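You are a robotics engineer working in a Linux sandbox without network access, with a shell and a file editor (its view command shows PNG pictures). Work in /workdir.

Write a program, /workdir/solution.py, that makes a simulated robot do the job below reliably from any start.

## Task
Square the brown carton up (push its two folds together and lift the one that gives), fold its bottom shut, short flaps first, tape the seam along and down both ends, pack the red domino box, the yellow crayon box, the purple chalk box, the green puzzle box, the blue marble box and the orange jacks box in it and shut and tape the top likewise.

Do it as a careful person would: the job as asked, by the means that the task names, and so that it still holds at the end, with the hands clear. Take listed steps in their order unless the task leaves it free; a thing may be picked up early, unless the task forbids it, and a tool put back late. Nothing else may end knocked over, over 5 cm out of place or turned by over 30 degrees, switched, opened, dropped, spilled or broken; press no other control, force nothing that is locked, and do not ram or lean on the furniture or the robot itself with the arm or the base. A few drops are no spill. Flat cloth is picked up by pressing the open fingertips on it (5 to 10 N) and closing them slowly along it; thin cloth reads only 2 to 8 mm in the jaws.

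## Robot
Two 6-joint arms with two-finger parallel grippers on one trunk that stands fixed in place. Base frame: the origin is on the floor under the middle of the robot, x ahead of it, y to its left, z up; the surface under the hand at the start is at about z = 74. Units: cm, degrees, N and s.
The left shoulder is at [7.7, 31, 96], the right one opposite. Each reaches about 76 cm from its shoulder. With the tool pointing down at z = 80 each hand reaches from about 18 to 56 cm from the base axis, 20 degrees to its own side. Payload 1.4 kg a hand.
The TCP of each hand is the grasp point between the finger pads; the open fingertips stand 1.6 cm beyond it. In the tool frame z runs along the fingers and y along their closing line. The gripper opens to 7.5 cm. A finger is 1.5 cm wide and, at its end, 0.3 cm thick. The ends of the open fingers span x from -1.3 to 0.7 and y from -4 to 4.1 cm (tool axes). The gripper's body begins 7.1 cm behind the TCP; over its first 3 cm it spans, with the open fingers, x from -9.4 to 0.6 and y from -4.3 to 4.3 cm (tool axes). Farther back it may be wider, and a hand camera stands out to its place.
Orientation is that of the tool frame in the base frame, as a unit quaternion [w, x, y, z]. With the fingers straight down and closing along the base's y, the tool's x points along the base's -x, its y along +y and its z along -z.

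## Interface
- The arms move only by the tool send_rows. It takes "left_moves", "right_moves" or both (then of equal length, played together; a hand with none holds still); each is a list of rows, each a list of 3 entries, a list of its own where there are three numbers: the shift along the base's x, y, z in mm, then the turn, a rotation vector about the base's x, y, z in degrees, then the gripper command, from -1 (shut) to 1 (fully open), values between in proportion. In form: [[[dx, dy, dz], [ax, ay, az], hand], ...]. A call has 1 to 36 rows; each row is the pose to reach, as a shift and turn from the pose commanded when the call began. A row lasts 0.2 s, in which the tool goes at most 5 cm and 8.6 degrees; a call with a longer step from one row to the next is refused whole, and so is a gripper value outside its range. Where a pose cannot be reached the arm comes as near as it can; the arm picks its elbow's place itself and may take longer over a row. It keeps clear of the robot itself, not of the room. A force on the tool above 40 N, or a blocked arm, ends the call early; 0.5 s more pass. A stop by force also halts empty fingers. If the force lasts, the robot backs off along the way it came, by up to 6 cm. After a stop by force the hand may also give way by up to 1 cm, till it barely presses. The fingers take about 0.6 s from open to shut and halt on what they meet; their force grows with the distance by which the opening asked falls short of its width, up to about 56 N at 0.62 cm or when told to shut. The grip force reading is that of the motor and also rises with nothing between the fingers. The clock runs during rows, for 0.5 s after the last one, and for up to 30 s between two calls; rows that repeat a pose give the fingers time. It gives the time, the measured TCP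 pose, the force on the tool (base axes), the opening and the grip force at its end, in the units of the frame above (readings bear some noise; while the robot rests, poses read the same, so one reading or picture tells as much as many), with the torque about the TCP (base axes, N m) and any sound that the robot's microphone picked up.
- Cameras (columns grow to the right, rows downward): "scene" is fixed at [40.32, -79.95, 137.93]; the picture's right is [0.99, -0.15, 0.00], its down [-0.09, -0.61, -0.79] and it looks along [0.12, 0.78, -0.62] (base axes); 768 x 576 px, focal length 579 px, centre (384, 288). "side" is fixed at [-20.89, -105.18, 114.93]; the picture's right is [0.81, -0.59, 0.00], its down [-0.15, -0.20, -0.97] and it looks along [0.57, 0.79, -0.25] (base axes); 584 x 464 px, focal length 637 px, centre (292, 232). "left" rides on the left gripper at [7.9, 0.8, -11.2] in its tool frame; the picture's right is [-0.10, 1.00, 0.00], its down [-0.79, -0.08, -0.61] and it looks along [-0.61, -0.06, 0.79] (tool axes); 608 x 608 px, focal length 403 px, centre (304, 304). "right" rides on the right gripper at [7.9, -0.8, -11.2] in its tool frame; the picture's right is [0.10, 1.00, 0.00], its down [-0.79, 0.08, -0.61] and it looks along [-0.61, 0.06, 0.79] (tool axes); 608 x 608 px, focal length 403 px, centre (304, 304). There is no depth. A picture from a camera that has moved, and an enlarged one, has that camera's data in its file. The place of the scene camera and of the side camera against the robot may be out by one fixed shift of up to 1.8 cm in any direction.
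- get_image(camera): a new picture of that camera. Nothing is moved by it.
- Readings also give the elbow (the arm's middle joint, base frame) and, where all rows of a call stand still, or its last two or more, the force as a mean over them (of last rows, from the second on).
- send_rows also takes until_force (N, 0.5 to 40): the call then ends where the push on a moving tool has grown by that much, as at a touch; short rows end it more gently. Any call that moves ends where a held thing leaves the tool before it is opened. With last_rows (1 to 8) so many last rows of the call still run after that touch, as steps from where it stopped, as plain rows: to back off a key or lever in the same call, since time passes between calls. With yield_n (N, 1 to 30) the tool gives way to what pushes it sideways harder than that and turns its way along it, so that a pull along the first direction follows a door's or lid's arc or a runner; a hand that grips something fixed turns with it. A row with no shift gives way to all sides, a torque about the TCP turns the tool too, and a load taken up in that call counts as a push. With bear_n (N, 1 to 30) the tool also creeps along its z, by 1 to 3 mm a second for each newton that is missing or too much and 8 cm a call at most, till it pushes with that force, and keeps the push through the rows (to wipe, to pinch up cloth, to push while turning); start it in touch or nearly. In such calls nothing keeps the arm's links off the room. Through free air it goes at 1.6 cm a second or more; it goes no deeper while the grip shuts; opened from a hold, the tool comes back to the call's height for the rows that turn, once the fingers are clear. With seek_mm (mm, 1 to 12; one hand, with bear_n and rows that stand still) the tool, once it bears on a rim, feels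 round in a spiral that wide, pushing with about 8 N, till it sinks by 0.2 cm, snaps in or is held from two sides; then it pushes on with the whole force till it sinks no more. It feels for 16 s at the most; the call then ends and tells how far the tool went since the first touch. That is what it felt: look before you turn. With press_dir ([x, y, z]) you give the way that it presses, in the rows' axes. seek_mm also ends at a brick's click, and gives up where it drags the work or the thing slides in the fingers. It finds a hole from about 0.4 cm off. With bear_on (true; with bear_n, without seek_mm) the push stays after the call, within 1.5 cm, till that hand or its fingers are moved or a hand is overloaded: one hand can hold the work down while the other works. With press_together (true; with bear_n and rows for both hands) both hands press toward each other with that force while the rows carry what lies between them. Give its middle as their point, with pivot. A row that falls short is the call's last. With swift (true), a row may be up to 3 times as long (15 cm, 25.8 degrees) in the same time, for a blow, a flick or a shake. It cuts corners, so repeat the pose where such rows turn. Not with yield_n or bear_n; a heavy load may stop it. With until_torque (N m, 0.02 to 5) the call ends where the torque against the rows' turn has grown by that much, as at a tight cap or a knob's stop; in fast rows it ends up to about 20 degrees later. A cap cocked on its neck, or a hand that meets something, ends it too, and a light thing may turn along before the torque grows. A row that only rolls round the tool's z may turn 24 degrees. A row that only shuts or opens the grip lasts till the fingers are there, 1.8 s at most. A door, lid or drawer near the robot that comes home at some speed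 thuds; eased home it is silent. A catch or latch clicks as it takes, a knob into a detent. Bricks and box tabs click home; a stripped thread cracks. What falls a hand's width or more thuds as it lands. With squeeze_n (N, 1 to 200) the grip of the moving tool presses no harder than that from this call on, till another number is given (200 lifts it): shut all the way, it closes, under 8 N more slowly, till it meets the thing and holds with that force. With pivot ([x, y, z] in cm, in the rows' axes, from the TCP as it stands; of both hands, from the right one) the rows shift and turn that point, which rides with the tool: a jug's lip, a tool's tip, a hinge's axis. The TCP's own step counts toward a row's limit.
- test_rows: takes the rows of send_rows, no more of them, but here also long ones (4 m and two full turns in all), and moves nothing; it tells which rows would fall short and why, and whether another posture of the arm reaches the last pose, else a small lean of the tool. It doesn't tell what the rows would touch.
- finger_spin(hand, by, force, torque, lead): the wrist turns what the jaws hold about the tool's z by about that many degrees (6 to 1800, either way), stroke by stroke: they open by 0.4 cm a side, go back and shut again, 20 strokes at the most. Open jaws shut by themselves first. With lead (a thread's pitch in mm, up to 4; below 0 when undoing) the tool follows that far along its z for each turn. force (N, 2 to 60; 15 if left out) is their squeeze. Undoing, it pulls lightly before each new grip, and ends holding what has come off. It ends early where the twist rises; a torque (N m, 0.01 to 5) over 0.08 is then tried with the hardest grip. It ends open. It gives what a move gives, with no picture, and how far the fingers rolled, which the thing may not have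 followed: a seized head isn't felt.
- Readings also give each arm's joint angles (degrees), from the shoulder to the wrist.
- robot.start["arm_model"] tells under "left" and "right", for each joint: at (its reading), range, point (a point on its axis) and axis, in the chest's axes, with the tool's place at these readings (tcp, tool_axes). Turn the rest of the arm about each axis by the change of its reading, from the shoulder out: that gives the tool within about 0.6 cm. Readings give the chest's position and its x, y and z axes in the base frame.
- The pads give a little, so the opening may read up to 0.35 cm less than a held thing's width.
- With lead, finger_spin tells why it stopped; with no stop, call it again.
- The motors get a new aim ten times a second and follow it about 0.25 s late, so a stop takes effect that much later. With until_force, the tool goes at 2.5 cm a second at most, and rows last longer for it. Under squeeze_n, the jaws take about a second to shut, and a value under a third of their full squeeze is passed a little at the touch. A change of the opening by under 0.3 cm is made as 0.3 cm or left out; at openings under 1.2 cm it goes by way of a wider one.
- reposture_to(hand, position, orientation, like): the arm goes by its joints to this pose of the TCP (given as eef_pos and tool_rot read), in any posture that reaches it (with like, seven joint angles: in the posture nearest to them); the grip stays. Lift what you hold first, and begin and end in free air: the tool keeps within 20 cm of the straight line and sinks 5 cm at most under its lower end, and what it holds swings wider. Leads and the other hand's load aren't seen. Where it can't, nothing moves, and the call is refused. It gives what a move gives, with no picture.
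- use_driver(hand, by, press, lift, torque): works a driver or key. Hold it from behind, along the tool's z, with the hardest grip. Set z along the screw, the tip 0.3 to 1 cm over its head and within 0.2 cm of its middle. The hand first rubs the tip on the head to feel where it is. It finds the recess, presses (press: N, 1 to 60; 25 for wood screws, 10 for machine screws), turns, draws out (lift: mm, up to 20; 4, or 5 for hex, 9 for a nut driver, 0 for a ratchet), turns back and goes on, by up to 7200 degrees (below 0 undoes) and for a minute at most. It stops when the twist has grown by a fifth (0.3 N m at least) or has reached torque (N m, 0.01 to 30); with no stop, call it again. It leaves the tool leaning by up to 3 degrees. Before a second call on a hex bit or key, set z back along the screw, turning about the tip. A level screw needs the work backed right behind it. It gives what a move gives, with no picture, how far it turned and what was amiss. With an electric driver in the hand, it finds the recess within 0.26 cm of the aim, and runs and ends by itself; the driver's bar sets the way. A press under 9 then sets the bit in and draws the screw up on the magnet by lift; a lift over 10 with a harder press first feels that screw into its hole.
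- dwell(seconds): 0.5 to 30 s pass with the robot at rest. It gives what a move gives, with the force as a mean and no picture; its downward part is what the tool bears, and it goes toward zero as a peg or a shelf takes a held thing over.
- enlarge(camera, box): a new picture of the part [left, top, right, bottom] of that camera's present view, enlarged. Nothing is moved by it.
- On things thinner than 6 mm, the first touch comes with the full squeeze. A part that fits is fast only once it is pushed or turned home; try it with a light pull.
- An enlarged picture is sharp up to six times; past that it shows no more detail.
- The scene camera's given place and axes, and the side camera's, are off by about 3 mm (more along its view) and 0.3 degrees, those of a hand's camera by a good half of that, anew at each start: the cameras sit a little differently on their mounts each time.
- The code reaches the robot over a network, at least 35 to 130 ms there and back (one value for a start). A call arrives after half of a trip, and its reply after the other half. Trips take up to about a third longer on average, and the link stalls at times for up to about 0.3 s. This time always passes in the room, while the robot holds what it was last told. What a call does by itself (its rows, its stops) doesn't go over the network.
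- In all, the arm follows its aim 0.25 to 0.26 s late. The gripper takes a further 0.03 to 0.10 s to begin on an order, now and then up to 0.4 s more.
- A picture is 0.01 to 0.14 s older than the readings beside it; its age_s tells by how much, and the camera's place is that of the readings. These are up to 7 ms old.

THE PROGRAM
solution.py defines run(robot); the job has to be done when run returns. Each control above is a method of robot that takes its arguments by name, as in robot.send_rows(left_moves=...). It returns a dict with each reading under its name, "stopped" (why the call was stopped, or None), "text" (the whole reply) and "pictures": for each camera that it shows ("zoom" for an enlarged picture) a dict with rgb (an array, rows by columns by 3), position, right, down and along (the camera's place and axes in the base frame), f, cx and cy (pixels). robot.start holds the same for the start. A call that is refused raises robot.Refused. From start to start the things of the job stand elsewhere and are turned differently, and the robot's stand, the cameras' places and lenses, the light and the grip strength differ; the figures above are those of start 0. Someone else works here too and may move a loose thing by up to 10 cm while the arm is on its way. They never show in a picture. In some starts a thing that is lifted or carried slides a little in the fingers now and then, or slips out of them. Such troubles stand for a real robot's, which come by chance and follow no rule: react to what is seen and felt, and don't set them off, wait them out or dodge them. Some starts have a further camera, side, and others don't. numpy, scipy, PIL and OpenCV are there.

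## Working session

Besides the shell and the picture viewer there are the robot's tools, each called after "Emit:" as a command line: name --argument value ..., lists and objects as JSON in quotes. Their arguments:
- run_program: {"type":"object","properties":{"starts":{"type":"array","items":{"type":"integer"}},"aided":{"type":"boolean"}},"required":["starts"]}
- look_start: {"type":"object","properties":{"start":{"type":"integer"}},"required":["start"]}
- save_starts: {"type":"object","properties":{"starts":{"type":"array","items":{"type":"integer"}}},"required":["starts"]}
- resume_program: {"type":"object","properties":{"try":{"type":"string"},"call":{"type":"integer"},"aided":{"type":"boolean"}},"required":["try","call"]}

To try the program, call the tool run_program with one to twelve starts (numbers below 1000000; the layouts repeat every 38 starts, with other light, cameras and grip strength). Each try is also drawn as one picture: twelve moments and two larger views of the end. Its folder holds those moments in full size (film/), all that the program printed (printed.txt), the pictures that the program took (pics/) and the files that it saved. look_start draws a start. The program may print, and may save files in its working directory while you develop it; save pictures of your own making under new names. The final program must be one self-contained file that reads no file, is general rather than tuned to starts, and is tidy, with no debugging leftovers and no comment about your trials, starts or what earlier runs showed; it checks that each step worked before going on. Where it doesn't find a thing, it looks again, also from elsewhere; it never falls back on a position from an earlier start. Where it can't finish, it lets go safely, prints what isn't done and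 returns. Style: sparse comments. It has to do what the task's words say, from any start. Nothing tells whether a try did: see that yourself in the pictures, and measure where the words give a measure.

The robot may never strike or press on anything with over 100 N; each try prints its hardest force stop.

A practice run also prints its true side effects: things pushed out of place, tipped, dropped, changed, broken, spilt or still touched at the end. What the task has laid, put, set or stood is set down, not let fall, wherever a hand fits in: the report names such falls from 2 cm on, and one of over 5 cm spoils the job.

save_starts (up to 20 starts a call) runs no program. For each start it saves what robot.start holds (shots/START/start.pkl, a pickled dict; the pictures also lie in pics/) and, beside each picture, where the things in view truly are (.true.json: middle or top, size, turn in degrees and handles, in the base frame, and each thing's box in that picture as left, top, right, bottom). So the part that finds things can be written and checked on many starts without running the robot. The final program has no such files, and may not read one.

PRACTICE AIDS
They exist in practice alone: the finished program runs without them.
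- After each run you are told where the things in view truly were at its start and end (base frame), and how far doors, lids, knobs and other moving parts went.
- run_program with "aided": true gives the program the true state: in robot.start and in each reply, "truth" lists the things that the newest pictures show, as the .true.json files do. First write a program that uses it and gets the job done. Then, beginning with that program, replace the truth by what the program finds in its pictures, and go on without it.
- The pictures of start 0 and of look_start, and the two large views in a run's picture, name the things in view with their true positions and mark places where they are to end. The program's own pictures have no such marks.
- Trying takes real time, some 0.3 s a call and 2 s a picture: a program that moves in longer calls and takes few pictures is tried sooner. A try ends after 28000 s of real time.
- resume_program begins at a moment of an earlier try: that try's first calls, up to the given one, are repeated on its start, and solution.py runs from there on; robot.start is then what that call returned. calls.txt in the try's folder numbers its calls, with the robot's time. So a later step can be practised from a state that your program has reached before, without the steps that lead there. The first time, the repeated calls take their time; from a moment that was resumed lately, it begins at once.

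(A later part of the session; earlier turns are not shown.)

```bash
cd /workdir; cat src2/d_bot.py src2/e_cal.py
```

```text
# ---------------------------------------------------------------- motion

FINGER = np.array([(0.7, 0, 1.6), (-1.3, 0, 1.6), (0.7, 0.3, 1.6), (-1.3, 0.3, 1.6), (0.7, 0, -0.5), (-3.2, 0, -0.5),
                   (-1, 1.0, -0.5), (0.7, 0, -3), (-5.6, 0, -3), (-1.5, 2.0, -3), (0.7, 0, -6.5), (-8.8, 0, -6.5),
                   (-0.5, 3.3, -6.5), (-4, 3.5, -6.5)])
PALM = np.array([(x, y, z) for x in (-9.4, -4.4, 0.6) for y in (-4.5, 0, 4.5) for z in (-7.1, -11)])
LENS, SIGHT = vec(7.9, 0, -11.2), unit(vec(-0.61, 0, 0.79))
FINGER_EDGES = [(0, 4), (4, 7), (7, 10), (1, 5), (5, 8), (8, 11), (2, 6), (3, 6), (6, 9), (9, 12), (9, 13), (13, 11)]
MOST_LEAD = 9.9
TRUNK_FRONT, TRUNK_TOP = 18.0, 87.0


@lru_cache(maxsize=None)
def outline(opening):
    """Points strewn over the hand, in the tool's frame."""
    finger = np.vstack([np.linspace(FINGER[i], FINGER[j], 4) for i, j in FINGER_EDGES]) + (0, opening / 2, 0)
    camera = LENS + 1.6 * np.vstack([np.eye(3), -np.eye(3)])
    neck = [(-4.4 + 3.8 * cosd(a), 3.8 * sind(a), z) for a in range(0, 360, 45) for z in (-14, -18)]
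    return np.vstack([finger, finger * (1, -1, 1), PALM, camera, np.linspace(LENS, (1, 0, -12), 4), neck])


class Arm(Linkage):
    """What one arm is meant to do, and the command that makes its soft joints do it."""

    def __init__(self, hand):
        super().__init__(hand)
        self.name, self.nominal, self.mount = hand, Linkage(hand), np.zeros(6)
        self.goal = self.sent = self.turning = None
        self.adrift = False
        self.opening, self.push, self.way, self.trim = 7.5, np.zeros(3), np.zeros(6), np.zeros(6)
        self.lag = np.array([-STICTION, STICTION])
        self.carry()

    def carry(self, shape=None, grip=np.eye(4), weight=0.0, tip=FINGERTIP):
        """What the hand holds, the tool's pose in that thing's frame, its weight and the tool's point that counts."""
        self.load = apply(inv(grip), shape.rows[::3, 0]) if shape else np.zeros((0, 3))
        self.grip, self.weight, self.tip = grip, weight, tip

    def strength(self, T, push):
        """The share of this push that the arm can give before it counts as blocked."""
        q = self.ik(T)[0]
        return min(1.0, MOST_LEAD / (gap(self.fk(q + self.give(q, push, self.tip)), self.fk(q))[0] + 1e-6))

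    def command(self, T, push):
        q, push = self.ik(T)[0], push * self.strength(T, push)
        moved = np.abs(q - self.turning) > 0.15
        self.way = np.where(moved, np.sign(q - self.turning), self.way)
        self.turning = np.where(moved, q, self.turning)
        lead = self.give(q, push, self.tip)
        if self.weight:
            lead += self.give(q, Z * self.weight, apply(inv(self.grip), 2.5 * Z))
        q = np.clip(q + lead + self.trim + np.where(self.way > 0, self.lag[1], self.lag[0]), Q_LOW, Q_HIGH)
        q[2] = max(q[2], FORE_BEND + 6)
        return self.nominal.fk(q)

    def learn(self, before, now):
        """Notes by how much each joint has stopped short of its command, after a move through free air."""
        short = np.clip(self.nominal.ik(self.sent)[0] - now, -2.5, 2.5)
        for side, sign in enumerate((-1, 1)):
            telling = (self.way == sign) & ((now - before) * sign > 2)
            self.lag[side] += 0.35 * telling * (short - self.lag[side])

    def pieces(self, q, opening):
        """The arm as convex pieces, each of points and a radius."""
        shoulder, elbow, pitch, wrist, T = self.chain(q)
        fingers = [(apply(T, (FINGER + (0, opening / 2, 0)) * (1, s, 1)), 0.0) for s in (-1, 1)]
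        links = ((apply(T, (-4.4, 0, -12)), wrist, 3.8, 2), (wrist, pitch, 4.6, 3), (pitch, elbow, 3.8, 6),
                 (elbow, shoulder, 4.3, 6), (apply(T, LENS), apply(T, (1, 0, -13)), 1.6, 3))
        return fingers + [(apply(T, PALM), 0.0)] + [(np.linspace(a, b, n), r) for a, b, r, n in links]

    def from_trunk(self, q):
        balls = self.balls(q)
        balls = balls[np.linalg.norm(balls[:, :3] - self.base, axis=1) > 12]
        off = balls[:, [0, 2]] - (TRUNK_FRONT, TRUNK_TOP)
        return (np.linalg.norm(off.clip(0), axis=1) + off.max(1).clip(None, 0) - balls[:, 3] / 2).min()

    def balls(self, q, opening=None):
        pieces = self.pieces(q, self.opening if opening is None else opening) + [(apply(self.fk(q), self.load), 0.0)]
        return np.vstack([np.column_stack([pts, np.full(len(pts), r)]) for pts, r in pieces])


def distance(balls, others):
    return (np.linalg.norm(balls[:, None, :3] - others[:, :3], axis=2) - balls[:, 3:] - others[:, 3]).min()


class Bot:
    """Moves the hands through poses given in the base frame, and takes pictures."""

    def __init__(self, robot):
        self.robot, self.last, self.heard = robot, robot.start, ""
        self.arm = {h: Arm(h) for h in HANDS}
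        self.scene, self.scene_error = robot.start["pictures"]["scene"], np.zeros(6)
        self.obstacles, self.gains = {}, {}
        for h, arm in self.arm.items():
            arm.opening, arm.turning = self.width(h), self.joints(h)
            arm.sent, arm.goal = self.reported(h), self.read(h)

    def reported(self, hand):
        w, x, y, z = self.last[hand + "_tool_rot"]
        return pose(self.last[hand + "_eef_pos"], Rotation.from_quat([x, y, z, w]).as_matrix())

    def joints(self, hand):
        return self.arm[hand].nominal.ik(self.reported(hand))[0]

    def read(self, hand):
        return self.arm[hand].fk(self.joints(hand))

    def goal(self, hand):
        return self.arm[hand].goal

    def width(self, hand):
        return float(self.last[hand + "_gripper_width"])

    def tip(self, hand):
        return apply(self.read(hand), self.arm[hand].tip)

    def miss(self, hand):
        return self.tip(hand) - apply(self.goal(hand), self.arm[hand].tip)

    def idle(self, hands=HANDS):
        return [h for h in hands if not np.any(self.arm[h].push)]

    def cramped(self, hand, T):
        """Whether this command takes the arm close to the trunk or to the other arm."""
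        return self.room(hand, self.arm[hand].nominal.ik(T)[0], but=("table", *self.obstacles)) < 1.5

    def send(self, rows, opening=None, **options):
        """Sends commands as they are, splitting long steps. Returns the reason if they were cut short."""
        rows = {h: [self.arm[h].sent] + r for h, r in rows.items()}
        fine = {h: [] for h in rows}
        for i in range(1, len(next(iter(rows.values())))):
            steps = np.array([gap(r[i - 1], r[i]) for r in rows.values()]) / (4.9, 8.4)
            n = max(1, int(np.ceil(steps.max())))
            for h, r in rows.items():
                fine[h] += [blend(r[i - 1], r[i], (k + 1) / n) for k in range(n)]
        count, grips = len(next(iter(fine.values()))), {}
        for h in fine:
            arm = self.arm[h]
            old, arm.opening = arm.opening, (opening or {}).get(h, arm.opening)
            grips[h] = np.clip(2 * np.linspace(old, arm.opening, count + 1)[1:] / 7.5 - 1, -1, 1)
        for first in range(0, count, 36):
            moves = {}
            for h, r in fine.items():
                arm = self.arm[h]
                moves[h + "_moves"] = [[(10 * (T[:3, 3] - arm.sent[:3, 3])).tolist(),
                                        to_rotvec(T[:3, :3] @ arm.sent[:3, :3].T).tolist(), float(grip)]
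                                       for T, grip in zip(r[first:first + 36], grips[h][first:])]
            try:
                if any(self.cramped(h, T) for h, r in fine.items() for T in r[first:first + 36][::-2]):
                    verdict = self.robot.test_rows(**moves)["text"]
                    expect("fall short" not in verdict, verdict)
                self.last = self.robot.send_rows(**moves, **options)
            except self.robot.Refused as refusal:
                raise Failure(f"a move was refused: {refusal}")
            for h, r in fine.items():
                self.arm[h].sent = r[first:first + 36][-1]
            self.heard += "".join(line for line in self.last["text"].splitlines() if line.startswith("heard"))
            why = self.last["stopped"] or "; ".join(str(v) for k, v in self.last.items() if "out of reach" in k)
            if why:
                halted, meant = HANDS if self.last["stopped"] else list(fine), {h: self.arm[h].sent for h in HANDS}
                for h in halted:
                    lag = 0 if self.last["stopped"] else np.where(self.arm[h].way > 0, *self.arm[h].lag[::-1])
                    self.arm[h].sent, self.arm[h].adrift = self.arm[h].nominal.fk(self.joints(h) + lag), True
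                # a pinched flap that turns on its crease is reported as lost, though the jaws still have it
                lost = re.search(r"row (\d+) \((\w+) hand\).*left the tool", why)
                if lost and not self.arm[lost[2]].weight and self.width(lost[2]) > 0.1:
                    done = min(first + int(lost[1]), count - 1)
                    return self.send({h: fine.get(h, [meant[h]] * count)[done:] for h in HANDS}, **options)
                for h in halted:
                    self.arm[h].goal, self.arm[h].push, self.arm[h].trim = self.read(h), np.zeros(3), np.zeros(6)
                return why
        return None

    def anchor(self, hand):
        """After the robot has changed a command by itself: sets it to the one that is on record here."""
        arm = self.arm[hand]
        x, y, z, w = Rotation.from_matrix(arm.sent[:3, :3]).as_quat()
        with suppress(self.robot.Refused):
            self.last = self.robot.reposture_to(hand=hand, position=arm.sent[:3, 3].tolist(), orientation=[w, x, y, z],
                                                like=self.last[hand + "_joint angles"])
            arm.adrift = bool(self.last["stopped"])

    def press_together(self, force, rows):
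        """For a moment, presses the shut hands toward each other harder than commands alone can."""
        still = [[[0, 0, 0], [0, 0, 0], -1]] * rows
        self.last = self.robot.send_rows(left_moves=still, right_moves=still, bear_n=force, press_together=True)
        for hand, arm in self.arm.items():
            arm.adrift = True
            self.anchor(hand)

    def play(self, poses, push=None, **options):
        """One row for each pose; a hand's push changes evenly to the new one on the way."""
        poses = {**{h: [self.goal(h)] for h in push or {}}, **poses}
        count, rows = max(len(p) for p in poses.values()), {}
        for h, path in poses.items():
            arm = self.arm[h]
            old, new = arm.push, np.asarray((push or {}).get(h, arm.push), float)
            rows[h] = [arm.command(path[min(i, len(path) - 1)], old + (new - old) * (i + 1) / count)
                       for i in range(count)]
            arm.goal, arm.push = path[-1], new
        why = self.send(rows, **options)
        if why:
            raise Failure(why)

    def move(self, step=2.5, turn=6.0, rows=1, **ways):
        """Straight lines through each hand's waypoints; the hands pass their waypoints together."""
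        options = {k: ways.pop(k) for k in list(ways) if k not in HANDS}
        ways = {h: [self.goal(h)] + (w if isinstance(w, list) else [w]) for h, w in ways.items()}
        poses = {h: [] for h in ways}
        for i in range(1, max(len(w) for w in ways.values())):
            ends = {h: (w[min(i - 1, len(w) - 1)], w[min(i, len(w) - 1)]) for h, w in ways.items()}
            n = max(max(gap(*e)[0] / step, gap(*e)[1] / turn) for e in ends.values())
            n = max(rows, int(np.ceil(n - 1e-6)))
            for h, e in ends.items():
                poses[h] += [self.arm[h].eased(blend(*e, (k + 1) / n), self.arm[h].tip) for k in range(n)]
        if not options and self.idle(poses) == list(poses):
            poses = {h: path + path[-1:] * 2 for h, path in poses.items()}
        self.play(poses, **options)

    def press(self, rows=4, **forces):
        self.play({h: [self.goal(h)] * rows for h in forces}, forces)

    def settle(self, *hands, within=0.2, tries=3):
        """In free air: trims the commands until the tips are where they are meant to be."""
        for _ in range(tries):
            off = [h for h in hands if np.linalg.norm(self.miss(h)) > within]
            if not off:
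                break
            for h in off:
                arm = self.arm[h]
                error = arm.ik(arm.goal)[0] - self.joints(h)
                error[np.abs(error) < 0.2 * STICTION + 0.05] = 0
                reverse = error * arm.way < 0
                arm.trim = np.clip(arm.trim + np.where(reverse, 0.3, 0.9) * error, -2.5, 2.5)
                arm.way = np.where(error != 0, np.sign(error), arm.way)
            self.play({h: [self.goal(h)] * 2 for h in off})

    def creep(self, hand, path):
        """In free air, pose by pose: what the joints fall short by at each is added to the next command."""
        arm = self.arm[hand]
        for T in path:
            self.move(**{hand: T}, step=1.4, turn=3.5)
            if np.linalg.norm(self.miss(hand)) < 2.5:
                arm.trim = np.clip(arm.trim + 0.75 * (arm.ik(arm.goal)[0] - self.joints(hand)), -3, 3)

    def back_off(self, hand):
        """Takes the hand away from what it is close to."""
        arm = self.arm[hand]
        for way in (3.2 * Z - 2.5 * arm.goal[:3, 2], 5 * Z, 5 * Z + 2 * X, 4 * Z + 4 * X):
            arm.goal = self.read(hand)
            if self.room(hand, self.joints(hand)) > 2:
                return
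            with suppress(Failure):
                return self.move(**{hand: shifted(arm.goal, way)}, step=1.2)

    def jaws(self, rows=4, squeeze=None, **widths):
        """Sets the openings, in cm."""
        for h, w in widths.items():
            self.arm[h].opening = w
        options = {} if squeeze is None else {"squeeze_n": squeeze}
        if widths:
            self.send({h: [self.arm[h].sent] * rows for h in widths}, **options)

    def room(self, hand, q, opening=None, but=()):
        """How far the arm, at these joint angles, keeps from the table, the things, the trunk and the other arm."""
        other = self.arm[OTHER[hand]]
        balls = self.arm[hand].balls(q, opening)
        gaps = [distance(balls, other.balls(other.ik(other.goal)[0])) - 3, self.arm[hand].from_trunk(q)]
        gaps += [(shape.clearance(apply(inv(T), balls[:, :3])) - balls[:, 3]).min()
                 for name, (shape, T) in self.obstacles.items() if name not in but]
        return min(gaps + ([] if "table" in but else [(balls[:, 2] - balls[:, 3]).min() - TABLE - 3]))

    def route(self, hand, stations, step):
        arm, path = self.arm[hand], [stations[0]]
        for a, b in zip(stations, stations[1:]):
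            probe = [arm.fk(a + (b - a) * t) for t in np.linspace(0, 1, 5)]
            n = 4 * max(max(gap(A, B)[0] / step, gap(A, B)[1] / (2 * step)) for A, B in zip(probe, probe[1:]))
            path += list(np.linspace(a, b, int(np.ceil(n)) + 1)[1:])
        return path

    def travel(self, hand, goal, step=3.5):
        """Goes by the joints, over or round whatever is in the way."""
        arm = self.arm[hand]
        ends = [self.goal(hand), arm.eased(goal, arm.tip)]
        if arm.margin(ends[1]) < -1:
            raise Failure(f"the {hand} hand cannot reach {goal[:3, 3].round()}")
        qs = [arm.ik(T)[0] for T in ends]
        tight = [min(self.room(hand, q), 2.5) - 0.3 for q in qs]

        def aside(T, up, back, out=0):
            U = shifted(T, up * Z + back * unit((arm.base - T[:3, 3]) * (1, 1, 0)) + out * arm.side * Y)
            return arm.ik(arm.eased(U, arm.tip))[0]

        def slack(path, floor):
            least = np.inf
            for i, q in enumerate(path):
                wanted = min(2.5, tight[0] + 0.5 * i, tight[1] + 0.5 * (len(path) - 1 - i))
                least = min(least, self.room(hand, q) - wanted)
                if least < floor:
                    break
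            return least

        detours = [(0, 0), (5, 0), (10, 0), (16, 2), (3, 9), (11, 10), (20, 10), (8, 18), (3, 2, 16)]
        best = (-np.inf, None)
        for first, second in sorted(((a, b) for a in detours for b in detours), key=lambda p: sum(p[0] + p[1])):
            vias = [aside(T, *d) for T, d in zip(ends, (first, second)) if any(d)]
            if all((q > Q_LOW).all() and (q < Q_HIGH).all() for q in vias):
                path = self.route(hand, [qs[0], *vias, qs[1]], step)
                best = max(best, (slack(path, best[0]), path), key=lambda b: b[0])
                if best[0] >= 0:
                    break
        if best[0] < -2:
            raise Failure(f"the {hand} hand finds no free way to {goal[:3, 3].round()}")
        if arm.adrift:
            self.anchor(hand)
        arm.trim = np.zeros(6)
        self.play({hand: [arm.fk(q) for q in best[1][1:]] + [ends[1]] * 3})
        if not arm.weight and not arm.adrift:
            arm.learn(best[1][max(-5, -len(best[1]))], self.joints(hand))

    def veil(self, hand, q, points):
        """The share of the points that the arm, at these joint angles, hides from the scene camera."""
        balls, eye = self.arm[hand].balls(q), np.asarray(self.scene["position"])
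        rays = (points - eye) / np.linalg.norm(points - eye, axis=1, keepdims=True)
        off = np.linalg.norm(np.cross(balls[:, None, :3] - eye, rays), axis=2)
        return (off < 1.25 * balls[:, 3:] + 2.5).any(0).mean()

    def rests(self, hand):
        """Joint angles at which the hand is up and out of the way."""
        arm = self.arm[hand]
        turns = [rot(Z, arm.side * azimuth) for azimuth in range(-30, 76, 15)]
        poses = [pose(arm.base + R @ vec(r, 0, 6), R @ aim(leaning(X, 10), -X)) for R in turns for r in (19, 28)]
        return [q for q, _ in map(arm.ik, poses) if self.room(hand, q) > 5]

    def stand_back(self, points, hands=HANDS):
        """Takes the hands up and out of the scene camera's way to the points."""
        for h in self.idle(hands):
            arm = self.arm[h]
            now = arm.ik(arm.goal)[0]
            choices = [now] * int(self.room(h, now) > 3) + self.rests(h)
            if choices:
                q = min(choices, key=lambda q: self.veil(h, q, points) + 0.002 * gap(arm.fk(q), arm.goal)[0])
                if q is not now:
                    self.travel(h, arm.fk(q))

    def make_way(self, hand, *poses):
        """Takes the other arm back if it is near the hand's way through these poses."""
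        arm, other = self.arm[hand], self.arm[OTHER[hand]]
        stations = [arm.ik(arm.eased(T, arm.tip))[0] for T in (arm.goal, *poses)]
        way = np.vstack([arm.balls(a + t * (b - a)) for a, b in zip(stations, stations[1:]) for t in (0.5, 0.75, 1)])
        if self.idle([other.name]) and distance(way, other.balls(other.ik(other.goal)[0])) < 6:
            rest = max(self.rests(other.name), default=None,
                       key=lambda q: min(12, distance(way, other.balls(q))) - 0.02 * gap(other.fk(q), other.goal)[0])
            if rest is not None:
                self.travel(other.name, other.fk(rest))

    def picture(self, camera, around=None, radius=0.0):
        """A new picture; of the scene camera, enlarged about a point."""
        if camera in HANDS:
            self.last = self.robot.dwell(seconds=0.5)
        if around is None or camera != "scene":
            return self.robot.get_image(camera=camera)["pictures"][camera]
        whole = View(self.scene, camera_pose(self.scene))
        height, width = whole.free.shape
        half = np.array([4 / 3, 1]) * whole.f * radius / np.linalg.norm(around - whole.T[:3, 3])
        half *= min(1.0, width / 2 / half[0], height / 2 / half[1])
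        middle = np.clip(whole.project(around), half, (width, height) - half)
        box = [int(c) for c in (*(middle - half), *(middle + half))]
        return self.robot.enlarge(camera=camera, box=box)["pictures"]["zoom"]

    def lens(self, view):
        """The true pose of a view's camera, as far as the errors of the robot are known."""
        if view.camera not in HANDS:
            return nudged(view.given, self.scene_error)
        arm = self.arm[view.camera]
        return nudged(arm.fk(view.joints) @ inv(arm.nominal.fk(view.joints)) @ view.given, arm.mount)

    def view(self, camera, around=None, radius=0.0, picture=None):
        picture = picture or self.picture(camera, around, radius)
        view = View(picture, camera_pose(picture))
        view.camera, view.given = camera, view.T
        view.joints = self.joints(camera) if camera in HANDS else None
        view.T = self.lens(view)
        for h, arm in self.arm.items():
            pieces = arm.pieces(self.joints(h), self.width(h))
            for pts, radius in pieces[:3] if h == camera else pieces:
                view.cover(pts, 1.25 * radius + (0.6 if h == camera else 1.2))
        if self.gains.get(camera) is None:
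            self.gains[camera] = view.cast()
        view.develop(np.ones(3) if self.gains[camera] is None else self.gains[camera])
        return view


def camera_pose(picture):
    left, _, right = np.linalg.svd(np.column_stack([picture[k] for k in ("right", "down", "along")]).astype(float))
    return pose(picture["position"], left @ right)


def watching(target, eye, side):
    """The tool's pose with its camera at the eye and the target in the free upper half of the picture."""
    sight = rot(Y, 14) @ SIGHT
    return reaching(eye, aim(np.asarray(target) - eye, side) @ aim(sight, X).T, LENS)


# ---------------------------------------------------------------- calibration

FLAT = carton(0, wall=2)
ARM_DOUBT = vec(0.6, 0.6, 0.6, 2.5, 2.5, 2.5, 0.9, 0.9, 0.9, 0.15, 0.15, 0.15, 0.2, 0.2, 0.2)
SCENE_DOUBT = vec(1.0, 1.0, 1.0, 0.3, 0.3, 0.3)


def difference(A, B):
    D = inv(A) @ B
    return np.concatenate([D[:3, 3], to_rotvec(D[:3, :3])])


def resect(view, shape, T, swing):
    """Fits the view's camera to a thing at T. Returns the fit's covariance, or None if the thing isn't there."""
    sight = T[:3, 3] - view.T[:3, 3]
    grid = np.radians(np.arange(-swing, swing + 0.1)) * np.linalg.norm(sight)
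    shifts = (grid[:, None, None] * view.T[:3, 0] + grid[:, None] * view.T[:3, 1]).reshape(-1, 3)
    rolls = np.arange(-(swing // 2), swing // 2 + 1) * 2.0
    scores = np.array([view.agreement(shape, turned(T, rot(sight, r), T[:3, 3]), shifts, 0.8)[0] for r in rolls])
    i, k = np.unravel_index(scores.argmax(), scores.shape)
    R = from_rotvec(np.degrees(np.cross(unit(sight), unit(sight + shifts[k])))) @ rot(sight, rolls[i])
    start, x = pose(view.T[:3, 3], R.T @ view.T[:3, :3]), np.zeros(6)
    scale = np.linalg.norm(sight) / view.f
    for reach in (1.2, 0.8, 0.5, 0.3, 0.2, 0.15):
        view.T = nudged(start, x)
        p, at, normal, count = view.edges(shape, T, reach)

        def misses(x):
            return ((view.project(apply(T, p), nudged(start, x)) - at) * normal).sum(1) * scale

        x, H = robust_fit(misses, x, reach / 2.5, vec(5, 5, 5, 30, 30, 30))
    view.T = nudged(start, x)
    good = (np.abs(misses(x)) < 0.1).sum()
    return 0.15 ** 2 * np.linalg.inv(H) if good > max(45, 0.5 * count) else None


def viewpoints(bot, hand, target, count):
    """Poses from which the hand sees the target, with joint angles as unlike as can be."""
    arm, random, found = bot.arm[hand], np.random.default_rng(0), []
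    for tried in range(5000):
        eye = target + random.uniform((-28, -28, 24), (14, 28, 44))
        T = watching(target, eye, random.normal(size=3))
        q, margin = arm.ik(T)
        if margin > 10 and abs(q[4] - 90) < 60 and arm.balls(q)[:, 2].min() > TABLE + 12 and T[0, 3] < 58:
            if arm.chain(q)[3][0] > 20 and bot.room(hand, q) > (6 if tried < 1500 else 3.5):
                found.append(q)
        if len(found) >= (90 if tried < 1500 else 25):
            break
    if len(found) < count:
        raise Failure(f"the {hand} hand cannot get a look at the carton")
    found = np.array(found)
    chosen = [found[found[:, 5].argmin()]]
    while len(chosen) < count:
        apart = np.linalg.norm((found[:, None] - chosen) * (1.5, 1, 1, 1, 1, 0.6), axis=2).min(1)
        chosen.append(found[apart.argmax()])
    return [arm.fk(q) for q in sorted(chosen, key=lambda q: q[5])]


def adjust(bot, fits, T):
    """Finds the errors of arms and cameras from views fitted to a thing at T; gives its pose and the views' misfits."""
    slack = {True: vec(0.1, 0.1, 0.1, 0.16, 0.16, 0.16), False: vec(0.05, 0.05, 0.05, 0.02, 0.02, 0.02)}
    weights = [np.linalg.inv(np.linalg.cholesky(cov + np.diag(slack[v.camera in HANDS] ** 2))) for v, cov in fits]
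    doubt = np.concatenate([(5, 5, 10), SCENE_DOUBT, ARM_DOUBT, ARM_DOUBT])

    def misfits(x):
        bot.scene_error = x[3:9]
        for arm, part in zip(bot.arm.values(), x[9:].reshape(2, -1)):
            arm.offset, arm.shift, arm.mount = np.split(part, (6, 9))
        moved = T @ inv(slid(T, x))
        return np.array([w @ difference(v.T, moved @ bot.lens(v)) for (v, _), w in zip(fits, weights)])

    x = least_squares(lambda x: np.concatenate([misfits(x).ravel(), x / doubt]), 0 * doubt, x_scale=doubt,
                      loss="soft_l1", f_scale=2.0, max_nfev=25).x
    return slid(T, x), np.linalg.norm(misfits(x), axis=1)
```

```bash
cd /workdir; cat src2/f_look.py; cat exp/f3.py exp/dev2.py; cat mk.sh s.sh l.sh
```

```text
# ---------------------------------------------------------------- finding things

# the colour that gives a thing away, its height and the size of its patch
MARKS = {"carton": ("card", 0.5, 20), "gun": ("tape", 4, 8), **{c: (c, 0.7 * s[2], 4) for c, s in TOYS.items()}}
BENCH = np.array([(x, y, TABLE + 2) for x in (32, 44, 56) for y in range(-50, 40, 12)], float)


class Lookout:
    """Knows where the things are."""

    def __init__(self, robot):
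        self.bot = Bot(robot)
        self.things, self.held, self.table_views, self.zones = self.bot.obstacles, {}, [], []
        self.table = self.gun_home = None

    def where(self, name):
        return self.things[name][1]

    def corners(self, name):
        shape, T = self.things[name]
        return apply(T, shape.corners)

    def glance(self, hand, target, away=34.0, side=None, steep=65):
        """A view of the target from the hand's camera, or None if the arm cannot get one."""
        bot, arm, choices = self.bot, self.bot.arm[hand], []
        home = unit((arm.base - target) * (1, 1, 0) if side is None else side)
        for rise, bearing, far in product((75, 60, 45, 33), (0, -35, 35), (1, 1.3)):
            side = rot(Z, bearing) @ home
            T = watching(target, target + far * away * (side * cosd(rise) + Z * sind(rise)), side)
            q, margin = arm.ik(T)
            if margin > 5 and bot.room(hand, q) > 4:
                choices.append((abs(rise - steep) + abs(bearing) / 3 + 50 * far, T))
        if not choices:
            return None
        bot.travel(hand, min(choices, key=lambda c: c[0])[1])
        return bot.view(hand)

    def patches(self, view, name):
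        """Where the view shows the thing's colour, other than on what is known."""
        others = [(s, T) for n, (s, T) in self.things.items() if n in ("gun", "sign") and n != name]
        return [p for p in spots(view, *MARKS[name], 4) if all(s.clearance(apply(inv(T), p + 2 * Z)) >= 1 for s, T in others)
                and (name == "carton" or self.table is None or self.table.inset([p]) > (-4 if name in TOYS else -12))]

    def scan(self, view, name, shapes):
        """The best sighting of the thing among the patches of its colour, or None."""
        reach, turn = 2 + MARKS[name][2] / 3, 90 if name in TOYS else 180
        found = [locate([view], shape, pose(p), reach + 2 * (shape in FALLEN_GUNS), turn)
                 for p in self.patches(view, name) for shape in shapes]
        return max((s for s in found if s.sure), key=lambda s: s.merit, default=None)

    def sweep(self, hands, near):
        """Views of the table: the scene camera's, then the hands', nearest first."""
        self.bot.stand_back(BENCH if near is None else near + 6 * np.vstack([np.eye(3), -np.eye(3)[:2]]))
        yield self.bot.view("scene", vec(46, 8, TABLE) if near is None else near, 32)
        yield self.bot.view("scene")
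        targets = [(h, vec(x, y * self.bot.arm[h].side, TABLE)) for h in hands for y in (15, 55, 35, -5, 72) for x in (42, 62)]
        if near is not None:
            targets = [(hands[0], near)] + sorted(targets, key=lambda t: np.linalg.norm(t[1] - near))
        for hand, target in targets:
            self.bot.stand_back(target[None], [OTHER[hand]])
            view = self.bot.idle([hand]) and self.glance(hand, target)
            if view:
                yield view

    def search(self, name, shapes, hands=HANDS):
        near, tried = self.where(name)[:3, 3] if name in self.things else None, []
        self.bot.jaws(**{h: 0 for h in self.bot.idle() if h not in self.held}, rows=2)
        for view in self.sweep(hands, near):
            seen = self.scan(view, name, shapes)
            for p in self.patches(view, name)[:2] if view.camera in HANDS else []:
                if not seen and all(np.linalg.norm(p - q) > 6 for q in tried):
                    tried.append(p)
                    closer = self.glance(view.camera, p + 4 * Z, 40)
                    seen = closer and self.scan(closer, name, shapes)
            if seen:
                self.things[name] = seen.shape, seen.T
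                return
        raise Failure(f"the {name} is not to be found")

    def see_carton(self, shapes=None, guess=None, reach=1.5, turn=5.0, free=(), views=()):
        """Finds the carton near the guess, in the likeliest of these shapes. The free hands may go and look."""
        bot = self.bot
        shapes, guess = shapes or [self.things["carton"][0]], self.where("carton") if guess is None else guess
        middle = guess[:3, 3] + shapes[0].middle * Z
        bot.stand_back(apply(guess, shapes[0].corners[::3]), free)
        views = [bot.view("scene", middle, 21 + reach), *views]

        def best(reach, turn):
            return max((locate(views, shape, guess, reach, turn) for shape in shapes), key=lambda s: s.merit)

        seen = best(reach, turn)
        if not seen.sure or seen.share < 0.8 or seen.doubt > 0.15:
            idle = [h for h in bot.idle() if all(v.camera != h for v in views)]
            views += filter(None, (self.glance(h, middle, 40) if h in free else bot.view(h) for h in idle))
            seen = best(reach, turn)
        if not seen.fair or seen.merit < 0.8:
            views[0] = bot.view("scene", middle, 36)
            near, far = best(reach, turn), best(14, 60)
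            if far.fair and (not seen.fair or far.merit > near.merit + 0.1):
                seen = far
        expect(seen.fair, "the carton is not to be seen as it should be")
        self.things["carton"] = seen.shape, seen.T
        return views

    def calibrate(self):
        """Takes the flat carton as a target, to learn where the hands and the cameras truly are."""
        bot = self.bot

        def fit(view):
            spread = resect(view, FLAT, T, 2 if view.camera == "scene" else 6)
            view.shrink()
            return view, spread

        for _ in range(3):
            self.search("carton", [FLAT])
            bot.stand_back(self.corners("carton")[::3])
            T = self.where("carton")
            fits = [fit(bot.view("scene", T[:3, 3], 26))]
            sign = locate([bot.view("scene")], SIGN, pose(T[:3, 3] + 24 * X), 26, 45)
            if sign.sure:
                self.things["sign"] = SIGN, sign.T
            for hand in HANDS:
                for U in viewpoints(bot, hand, T[:3, 3], 8):
                    bot.travel(hand, U)
                    fits.append(fit(bot.view(hand)))
                bot.stand_back(self.corners("carton")[::3], [hand])
            fits.append(fit(bot.view("scene", T[:3, 3], 26)))
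            views, fits = [v for v, _ in fits], [(v, cov) for v, cov in fits if cov is not None]
            T, misfit = adjust(bot, fits, T)
            good = [v.camera for (v, _), m in zip(fits, misfit) if m < 6]
            if good.count("scene") == 2 and min(good.count(h) for h in HANDS) >= 5:
                break
        else:
            raise Failure("the cameras and the arms do not agree")
        for h, arm in bot.arm.items():
            arm.goal, arm.turning = bot.read(h), bot.joints(h)
        for view in views:
            view.T = bot.lens(view)
        self.things["carton"], self.table_views = (FLAT, T), views[::2]

    def survey(self):
        bot = self.bot
        bot.stand_back(BENCH)
        whole, close = bot.view("scene"), bot.view("scene", vec(48, 14, TABLE), 30)
        if "sign" in self.things:
            self.things["sign"] = SIGN, locate([whole], SIGN, self.where("sign"), 4, 4).T
        right = [v for v in (self.glance("right", vec(x, y, TABLE), 40) for x, y in ((58, -58), (38, -62))) if v]
        left = [v for v in (self.glance("left", vec(x, 20, TABLE), 40) for x in (54, 38)) if v]
        self.table = Tabletop(self.table_views + [whole] + right + left)
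        for name, views in [("gun", right + [whole])] + [(colour, [close, *left, whole]) for colour in TOYS]:
            shape = GUN if name == "gun" else toy(name, TOYS[name])
            seen = next(filter(None, (self.scan(v, name, [shape]) for v in views)), None)
            if seen:
                self.things[name] = shape, seen.T
            else:
                self.search(name, [shape], HANDS[::-1] if name == "gun" else HANDS)
        self.gun_home = self.where("gun")
NAMES=['cal','survey','room','square','stand','half','turned','taped','upright',*TOYS,'half2','turned2','taped2','end']
def main(robot):
    j=begin(robot,FROM); FROM and upgrade(j); steps=dict(zip(NAMES,j.steps())); name=FROM and FROM.split('/')[1]
    if FROM: j.held={h:(*t,None,5.5)[:4] for h,t in j.held.items()}; sh=j.things['carton'][0]; j.things['carton']=(UPRIGHT if sh.roll==90 and name in ('upright','back',*TOYS) else sh),j.where('carton'); sh.__dict__.setdefault('flaps',(0,0,0))
    for name in NAMES[NAMES.index({'back':'orange'}.get(name,name))+1 if FROM else 0:NAMES.index(TO)+1]:
        j.persist(steps[name][1])
        if name in ('survey','room','end'): report(j)
        if name in TOYS: toys(j,name)
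        if name=='room': log('  spot',j.spot)
        checkpoint(j,name)
    if TO=='end': j.leave(); log('DONE')

# ---- development helpers
import json, pickle, time, os, traceback
np.set_printoptions(precision=2, suppress=True, linewidth=200)
_LOG = open('log.txt', 'a'); _TR = open('trace.txt', 'a'); _JL = open('joints.pk', 'ab'); DRY = False; _J = [None]; _N = [0]; _T = {}; _T0 = time.time()
def log(*a):
    print(*a, file=_LOG, flush=True)
def origin(skip=()):
    skip=(*skip,'creep')
    fs = [f for f in traceback.extract_stack() if f.filename.endswith('solution.py') and not f.name.startswith(('_', '<', 'origin')) and f.name not in skip]
    return '>'.join(f'{f.name}:{f.lineno}' for f in fs[-2:])
class Counter:
    def __init__(self, robot, n=0):
        self._r, self.n, self.start, self.Refused = robot, n, robot.start, robot.Refused
    def __getattr__(self, name):
        f = getattr(self._r, name)
        def g(**k):
            self.n += 1; r = f(**k)
            if not DRY and name in ('send_rows', 'dwell') and _J[0]:
                b = _J[0].bot; old, b.last = b.last, r
                pickle.dump((self.n, name, k, {h: (a.nominal.ik(a.sent)[0], b.joints(h), a.way.copy(), a.trim.copy(), a.push.copy(), a.weight) for h, a in b.arm.items()}), _JL); _JL.flush(); b.last = old
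            if r.get('truth') and r.get('pictures'): _T.update({t['name']: dict(t, n=self.n) for t in r['truth']})
            return r
        return g
class _P(pickle.Pickler):
    def persistent_id(self, o):
        if isinstance(o, type) and globals().get(o.__name__) is o and o.__module__ == Bot.__module__: return o.__name__
        if isinstance(o, Counter): return 'robot'
class _U(pickle.Unpickler):
    def persistent_load(self, k): return self.robot if k == 'robot' else globals()[k]
def checkpoint(j, name):
    if DRY: log('#', name); return
    with open(name + '.ck', 'wb') as f: _P(f).dump((j.bot.robot.n, _N[0], j))
    log(f'CHECKPOINT {name} call {j.bot.robot.n} t {j.bot.last["clock"]} real {time.time()-_T0:.0f}')
def begin(robot, ck=None):
    rob = Counter(robot)
    if ck is None: _J[0] = Job(rob)
    else:
        u = _U(open('/workdir/runs/' + ck + '.ck', 'rb')); u.robot = rob; rob.n, _N[0], _J[0] = u.load()
        for a in _J[0].bot.arm.values(): a.__dict__.setdefault('lag', np.array([-STICTION, STICTION]))
    return _J[0]
def fresh(): return {k: t for k, t in _T.items() if t['n'] >= _J[0].bot.robot.n - 3}
def flaps(T): return {''.join(w[0] for w in k.split()[2:]): t['now'] for k, t in T.items() if k.startswith('brown carton') and 'now' in t}
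def cshort(T=None):
    T = fresh() if T is None else T; f = flaps(T); c = T.get('brown carton'); w = f.get('lw', f.get('rw', 180 - f['bw'] if 'bw' in f else None))
    return (f"{c['centre']} yaw {c['yaw']} tilt {c['tilt']}" if c else '-') + f' wall {w} ' + ' '.join(f'{k}={v:.0f}' for k, v in sorted(f.items()) if k.endswith('f') and abs(v) > 2)
def keep(v, tag):
    _N[0] += 1; name = f's{_N[0]:03d}_{tag}_{v.camera}'; cv2.imwrite(name + '.png', v.raw[..., ::-1]); j = _J[0]
    with open(name + '.pk', 'wb') as f: _P(f).dump(dict(T=v.T, f=v.f, c=v.centre, free=np.packbits(v.free > .5), gains=j.bot.gains.get(v.camera), things={k: t for k, t in j.things.items()}, truth=fresh(), camera=v.camera))
_view = Bot.view
def _viewed(self, camera, around=None, radius=0.0, picture=None):
    picture = picture or self.picture(camera, around, radius); v = _view(self, camera, picture=picture); v.raw = picture['rgb']
    if not DRY: keep(v, origin(('view', 'glance', 'sweep', 'snap')).split('>')[-1].split(':')[0])
    return v
Bot.view = _viewed
def snap(tag='', cam='side', around=None, r=24):
    j = _J[0]; b = j.bot
    if DRY: return
    if cam == 'side' and not hasattr(b, 'side'):
        try: b.side = b.robot.get_image(camera='side')['pictures']['side']
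        except Exception: b.side = None
    if cam == 'side' and b.side is None: cam = 'scene'
    around = j.where('carton')[:3, 3] + 11 * Z if around is None else np.asarray(around, float)
    if cam == 'side':
        old, b.scene = b.scene, b.side; whole = View(b.side, camera_pose(b.side)); b.scene = old
        H, W = whole.free.shape; s = whole.f * r / np.linalg.norm(around - whole.T[:3, 3]); uv = whole.project(around)
        p = b.robot.enlarge(camera='side', box=[int(c) for c in (max(0, uv[0] - s * 4 / 3), max(0, uv[1] - s), min(W, uv[0] + s * 4 / 3), min(H, uv[1] + s))])['pictures']['zoom']
    else: p = b.picture(cam, around, r)
    _N[0] += 1; cv2.imwrite(f's{_N[0]:03d}_{tag}_snap.png', p['rgb'][..., ::-1]); log('  TRUE', tag, cshort())
def brief(tag, hands=HANDS):
    b = _J[0].bot; log(f"  {tag} " + ' | '.join(f"{h[0]} {b.tip(h).round(1)} e{b.miss(h).round(1)} w{b.width(h)}" for h in hands))
def show(T): return f'({T[0,3]:.1f},{T[1,3]:.1f},{yaw_of(T):.0f})'
_send = Bot.send
def _sent(self, rows, opening=None, **o):
    why = _send(self, rows, opening, **o)
    if not DRY:
        print(self.robot.n, origin(('play', 'move', 'press')), *[f"{h[0]} {self.tip(h).round(1)} e{self.miss(h).round(1)} r{gap(self.read(h), self.goal(h))[1]:.0f} w{self.width(h)}" + (f" p{self.arm[h].push.round(0)}" if np.any(self.arm[h].push) else '') for h in HANDS if h in rows or np.any(self.arm[h].push)], *[l for l in self.last['text'].splitlines() if l.startswith('heard')], file=_TR, flush=True)
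    if why: log('  !! STOP', origin(('play', 'move', 'press', 'settle', 'travel')), why[:130])
    return why
Bot.send = _sent
_play = Bot.play
def _played(self, poses, push=None, **o):
    for h, path in poses.items():
        ms = [self.arm[h].ik(T) for T in path]; i = int(np.argmin([m[1] for m in ms]))
        if ms[i][1] < -1: log('  !! REACH', origin(('play', 'move', 'press', 'settle')), h, path[i][:3, 3], ms[i][0].round(0), round(ms[i][1], 1))
    return _play(self, poses, push, **o)
Bot.play = _played
_see = Lookout.see_carton
def _seen(self, shapes=None, guess=None, *a, **k):
    g = self.where('carton') if guess is None else guess; views = _see(self, shapes, guess, *a, **k); sh, T = self.things['carton']
    if not DRY:
        s = Sighting(views, sh, T, (.2,)); log(f'  see {origin(("see_carton",))} {show(g)}->{show(T)} r{sh.roll} w{sh.wall} n{s.count} sh{s.share:.2f} sc{s.score:.2f} v{len(views)} |', cshort())
    return views
Lookout.see_carton = _seen
_adjust = adjust
def adjust(bot, fits, T):
    U, m = _adjust(bot, fits, T); log('  cal', ''.join(v.camera[0] for v, _ in fits), m.round(0).astype(int), show(U), bot.arm['left'].offset.round(1), bot.arm['right'].offset.round(1)); return U, m
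def true_of(name):
    return next((t for k, t in _T.items() if k.startswith(name if name != 'gun' else 'red tape gun') and (name == 'gun' or k.endswith('box'))), None)
def report(j):
    out = []
    for k, (s, T) in j.things.items():
        t = true_of(k) if k in TOYS or k == 'gun' else None
        if t and k == 'gun': T = T @ pose((-4.0, -.8, 0))
        out.append(f'{k}{show(T)}' + (f'e{(T[:2,3]-t["centre"][:2]).round(1)}{wrap(yaw_of(T)-t["yaw"],180):.0f}' if t else ''))
    log('  ', ' '.join(out))
_Failure_init = Failure.__init__
def _failing(self, *a):
    _Failure_init(self, *a); log('  !! FAIL', origin(('expect', 'play', 'move', 'press', 'settle')), str(a[0])[:100] if a else '')
Failure.__init__ = _failing
_run = run
def run(robot):
    try: main(robot)
    except Exception as e:
        log('ABORT', repr(e)[:200], [(f.name, f.lineno) for f in traceback.extract_tb(e.__traceback__)][1:])
        if not DRY and 'carton' in _J[0].things: snap('abort', r=30)
def watch(fn, every=1, split=0, r=24):
    """after each move made by the function fn: log the truth and keep a picture"""
    old = Bot.move; k = [0]
    def move(self, *a, **o):
        hands = [h for h in HANDS if h in o]; line = sys._getframe(1).f_lineno
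        if sys._getframe(1).f_code.co_name != fn: return old(self, *a, **o)
        parts = [o]
        if split and all(isinstance(o[h], list) for h in hands): parts = [{**o, **{h: o[h][i] for h in hands}} for i in range(len(o[hands[0]]))]
        elif split and not any(isinstance(o[h], list) for h in hands) and any(np.any(self.arm[h].push) for h in hands):
            n = max(1, int(max(gap(self.goal(h), o[h])[0] for h in hands) / split)); parts = [{**o, **{h: blend(self.goal(h), o[h], (i + 1) / n) for h in hands}} for i in range(n)]
        for p in parts:
            old(self, *a, **p)
            if not DRY and any(np.any(self.arm[h].push) for h in HANDS):
                k[0] += 1
                if k[0] % every == 0: snap(f'{fn}{line}', r=r); brief('    ')
    Bot.move = move
import sys
def watch2(fn, r=26, parts=3):
    """after each move made by fn (lists of waypoints in a few parts): log the truth and keep a picture"""
    old = Bot.move
    def move(self, *a, **o):
        if sys._getframe(1).f_code.co_name != fn or DRY: return old(self, *a, **o)
        hands = [h for h in HANDS if h in o]; n = max(len(o[h]) if isinstance(o[h], list) else 1 for h in hands)
        for ix in np.array_split(np.arange(n), min(parts, n)):
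            old(self, *a, **{**o, **{h: [o[h][i] for i in ix] for h in hands if isinstance(o[h], list)}})
            snap(f'{fn}{sys._getframe(1).f_lineno}', r=r); brief('    ', hands)
    Bot.move = move

_tape_seen = Gunner.tape_seen
def _tseen(self, B, view):
    r = [6, 22] if DRY else _tape_seen(self, B, view); log('  tape', np.round(r, 1), 'rips', self.bot.heard.count('rip'), 'snap' in self.bot.heard); return r
Gunner.tape_seen = _tseen
_held = Gunner.see_gun_held
def _hseen(self):
    if DRY: return
    a = self.bot.arm['right']; g = a.grip; _held(self); G = self.bot.read('right') @ inv(a.grip); t = true_of('gun')
    log('  held', difference(g, a.grip).round(1), 'mid', apply(G, (-4, -.8, 2.9)).round(1), 'tilt %.0f' % np.degrees(np.arccos(G[2, 2])), t and (t['centre'], t['tilt']))
Gunner.see_gun_held = _hseen
def toys(j, n):
    t = true_of(n)
    if t: log('  TOY', n, apply(inv(j.where('carton')), t['centre']).round(1), round(wrap(t['yaw'] - yaw_of(j.where('carton')), 180)), t['tilt'])
def upgrade(j):
    if hasattr(j,'spot'): j.__dict__.setdefault('landing', j.spot + (0, 0.8 * (j.spot[0] - 43)))
    sh=j.things['carton'][0]; sh.__dict__.setdefault('limp', sh.roll<=0 and sh.roll>-180 and max(sh.flaps)<45)
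    return j
_up=upgrade
def upgrade(j):
    _up(j); sh,T=j.things.get('gun',(None,None))
    if sh is not None: j.things['gun']=next((s for s in FALLEN_GUNS if s.roll==getattr(sh,'roll',0)),GUN),T
    return j
def resync(j, n):
    """for a resume from a call between checkpoints"""
    b=j.bot; b.last=b.robot.start; b.robot.n=n
    for h,a in b.arm.items(): a.sent,a.goal,a.push,a.trim,a.opening,a.adrift,a.turning=b.reported(h),b.read(h),0*Z,np.zeros(6),b.width(h),True,b.joints(h)
def go_on(j,frm,to):
    steps=dict(zip(NAMES,j.steps()))
    for name in NAMES[NAMES.index(frm)+1:NAMES.index(to)+1]:
        j.persist(steps[name][1])
        if name in ('survey','room','end'): report(j)
        if name in TOYS: toys(j,name)
        checkpoint(j,name)
    if to=='end': j.leave(); log('DONE')
NAMES=['cal','survey','room','square','stand','half','turned','taped','upright',*TOYS,'half2','turned2','taped2','end']
_srch=Lookout.search
def _search(self,name,*a,**k):
    _srch(self,name,*a,**k); t=true_of(name); log('  found',name,getattr(self.things[name][0],'roll',''),show(self.where(name)),t and (t['centre'],t['yaw'],t['tilt']))
Lookout.search=_search
#!/bin/bash
# usage: mk.sh exp/file.py  -> solution.py = src2/*.py + dev2 + file
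cd /workdir; cat src2/*.py exp/dev2.py "$@" > solution.py; python3 -m py_compile solution.py && echo built
#!/bin/bash
# summary of runs: s.sh 083 084 ...
cd /workdir; for n in "${@:-$(ls runs | tail -1 | cut -c1-3)}"; do for d in runs/${n}_*; do echo "== $d: $(grep CHECKPOINT $d/log.txt | tail -1)"; awk '/CHECKPOINT/{c=$2; next} /!! (FAIL|REACH)|ABORT|DONE|TOY|  tape /{print "  [" c "]" substr($0,1,175)}' $d/log.txt | grep -v "${EX:-zzzz}"; done; done
#!/bin/bash
cd /workdir; d=$(ls -d runs/* | tail -1); for f in ${d%%_*}_*/log.txt; do echo $f; grep -v "${1:-^$}" $f | cut -c1-230; done
```

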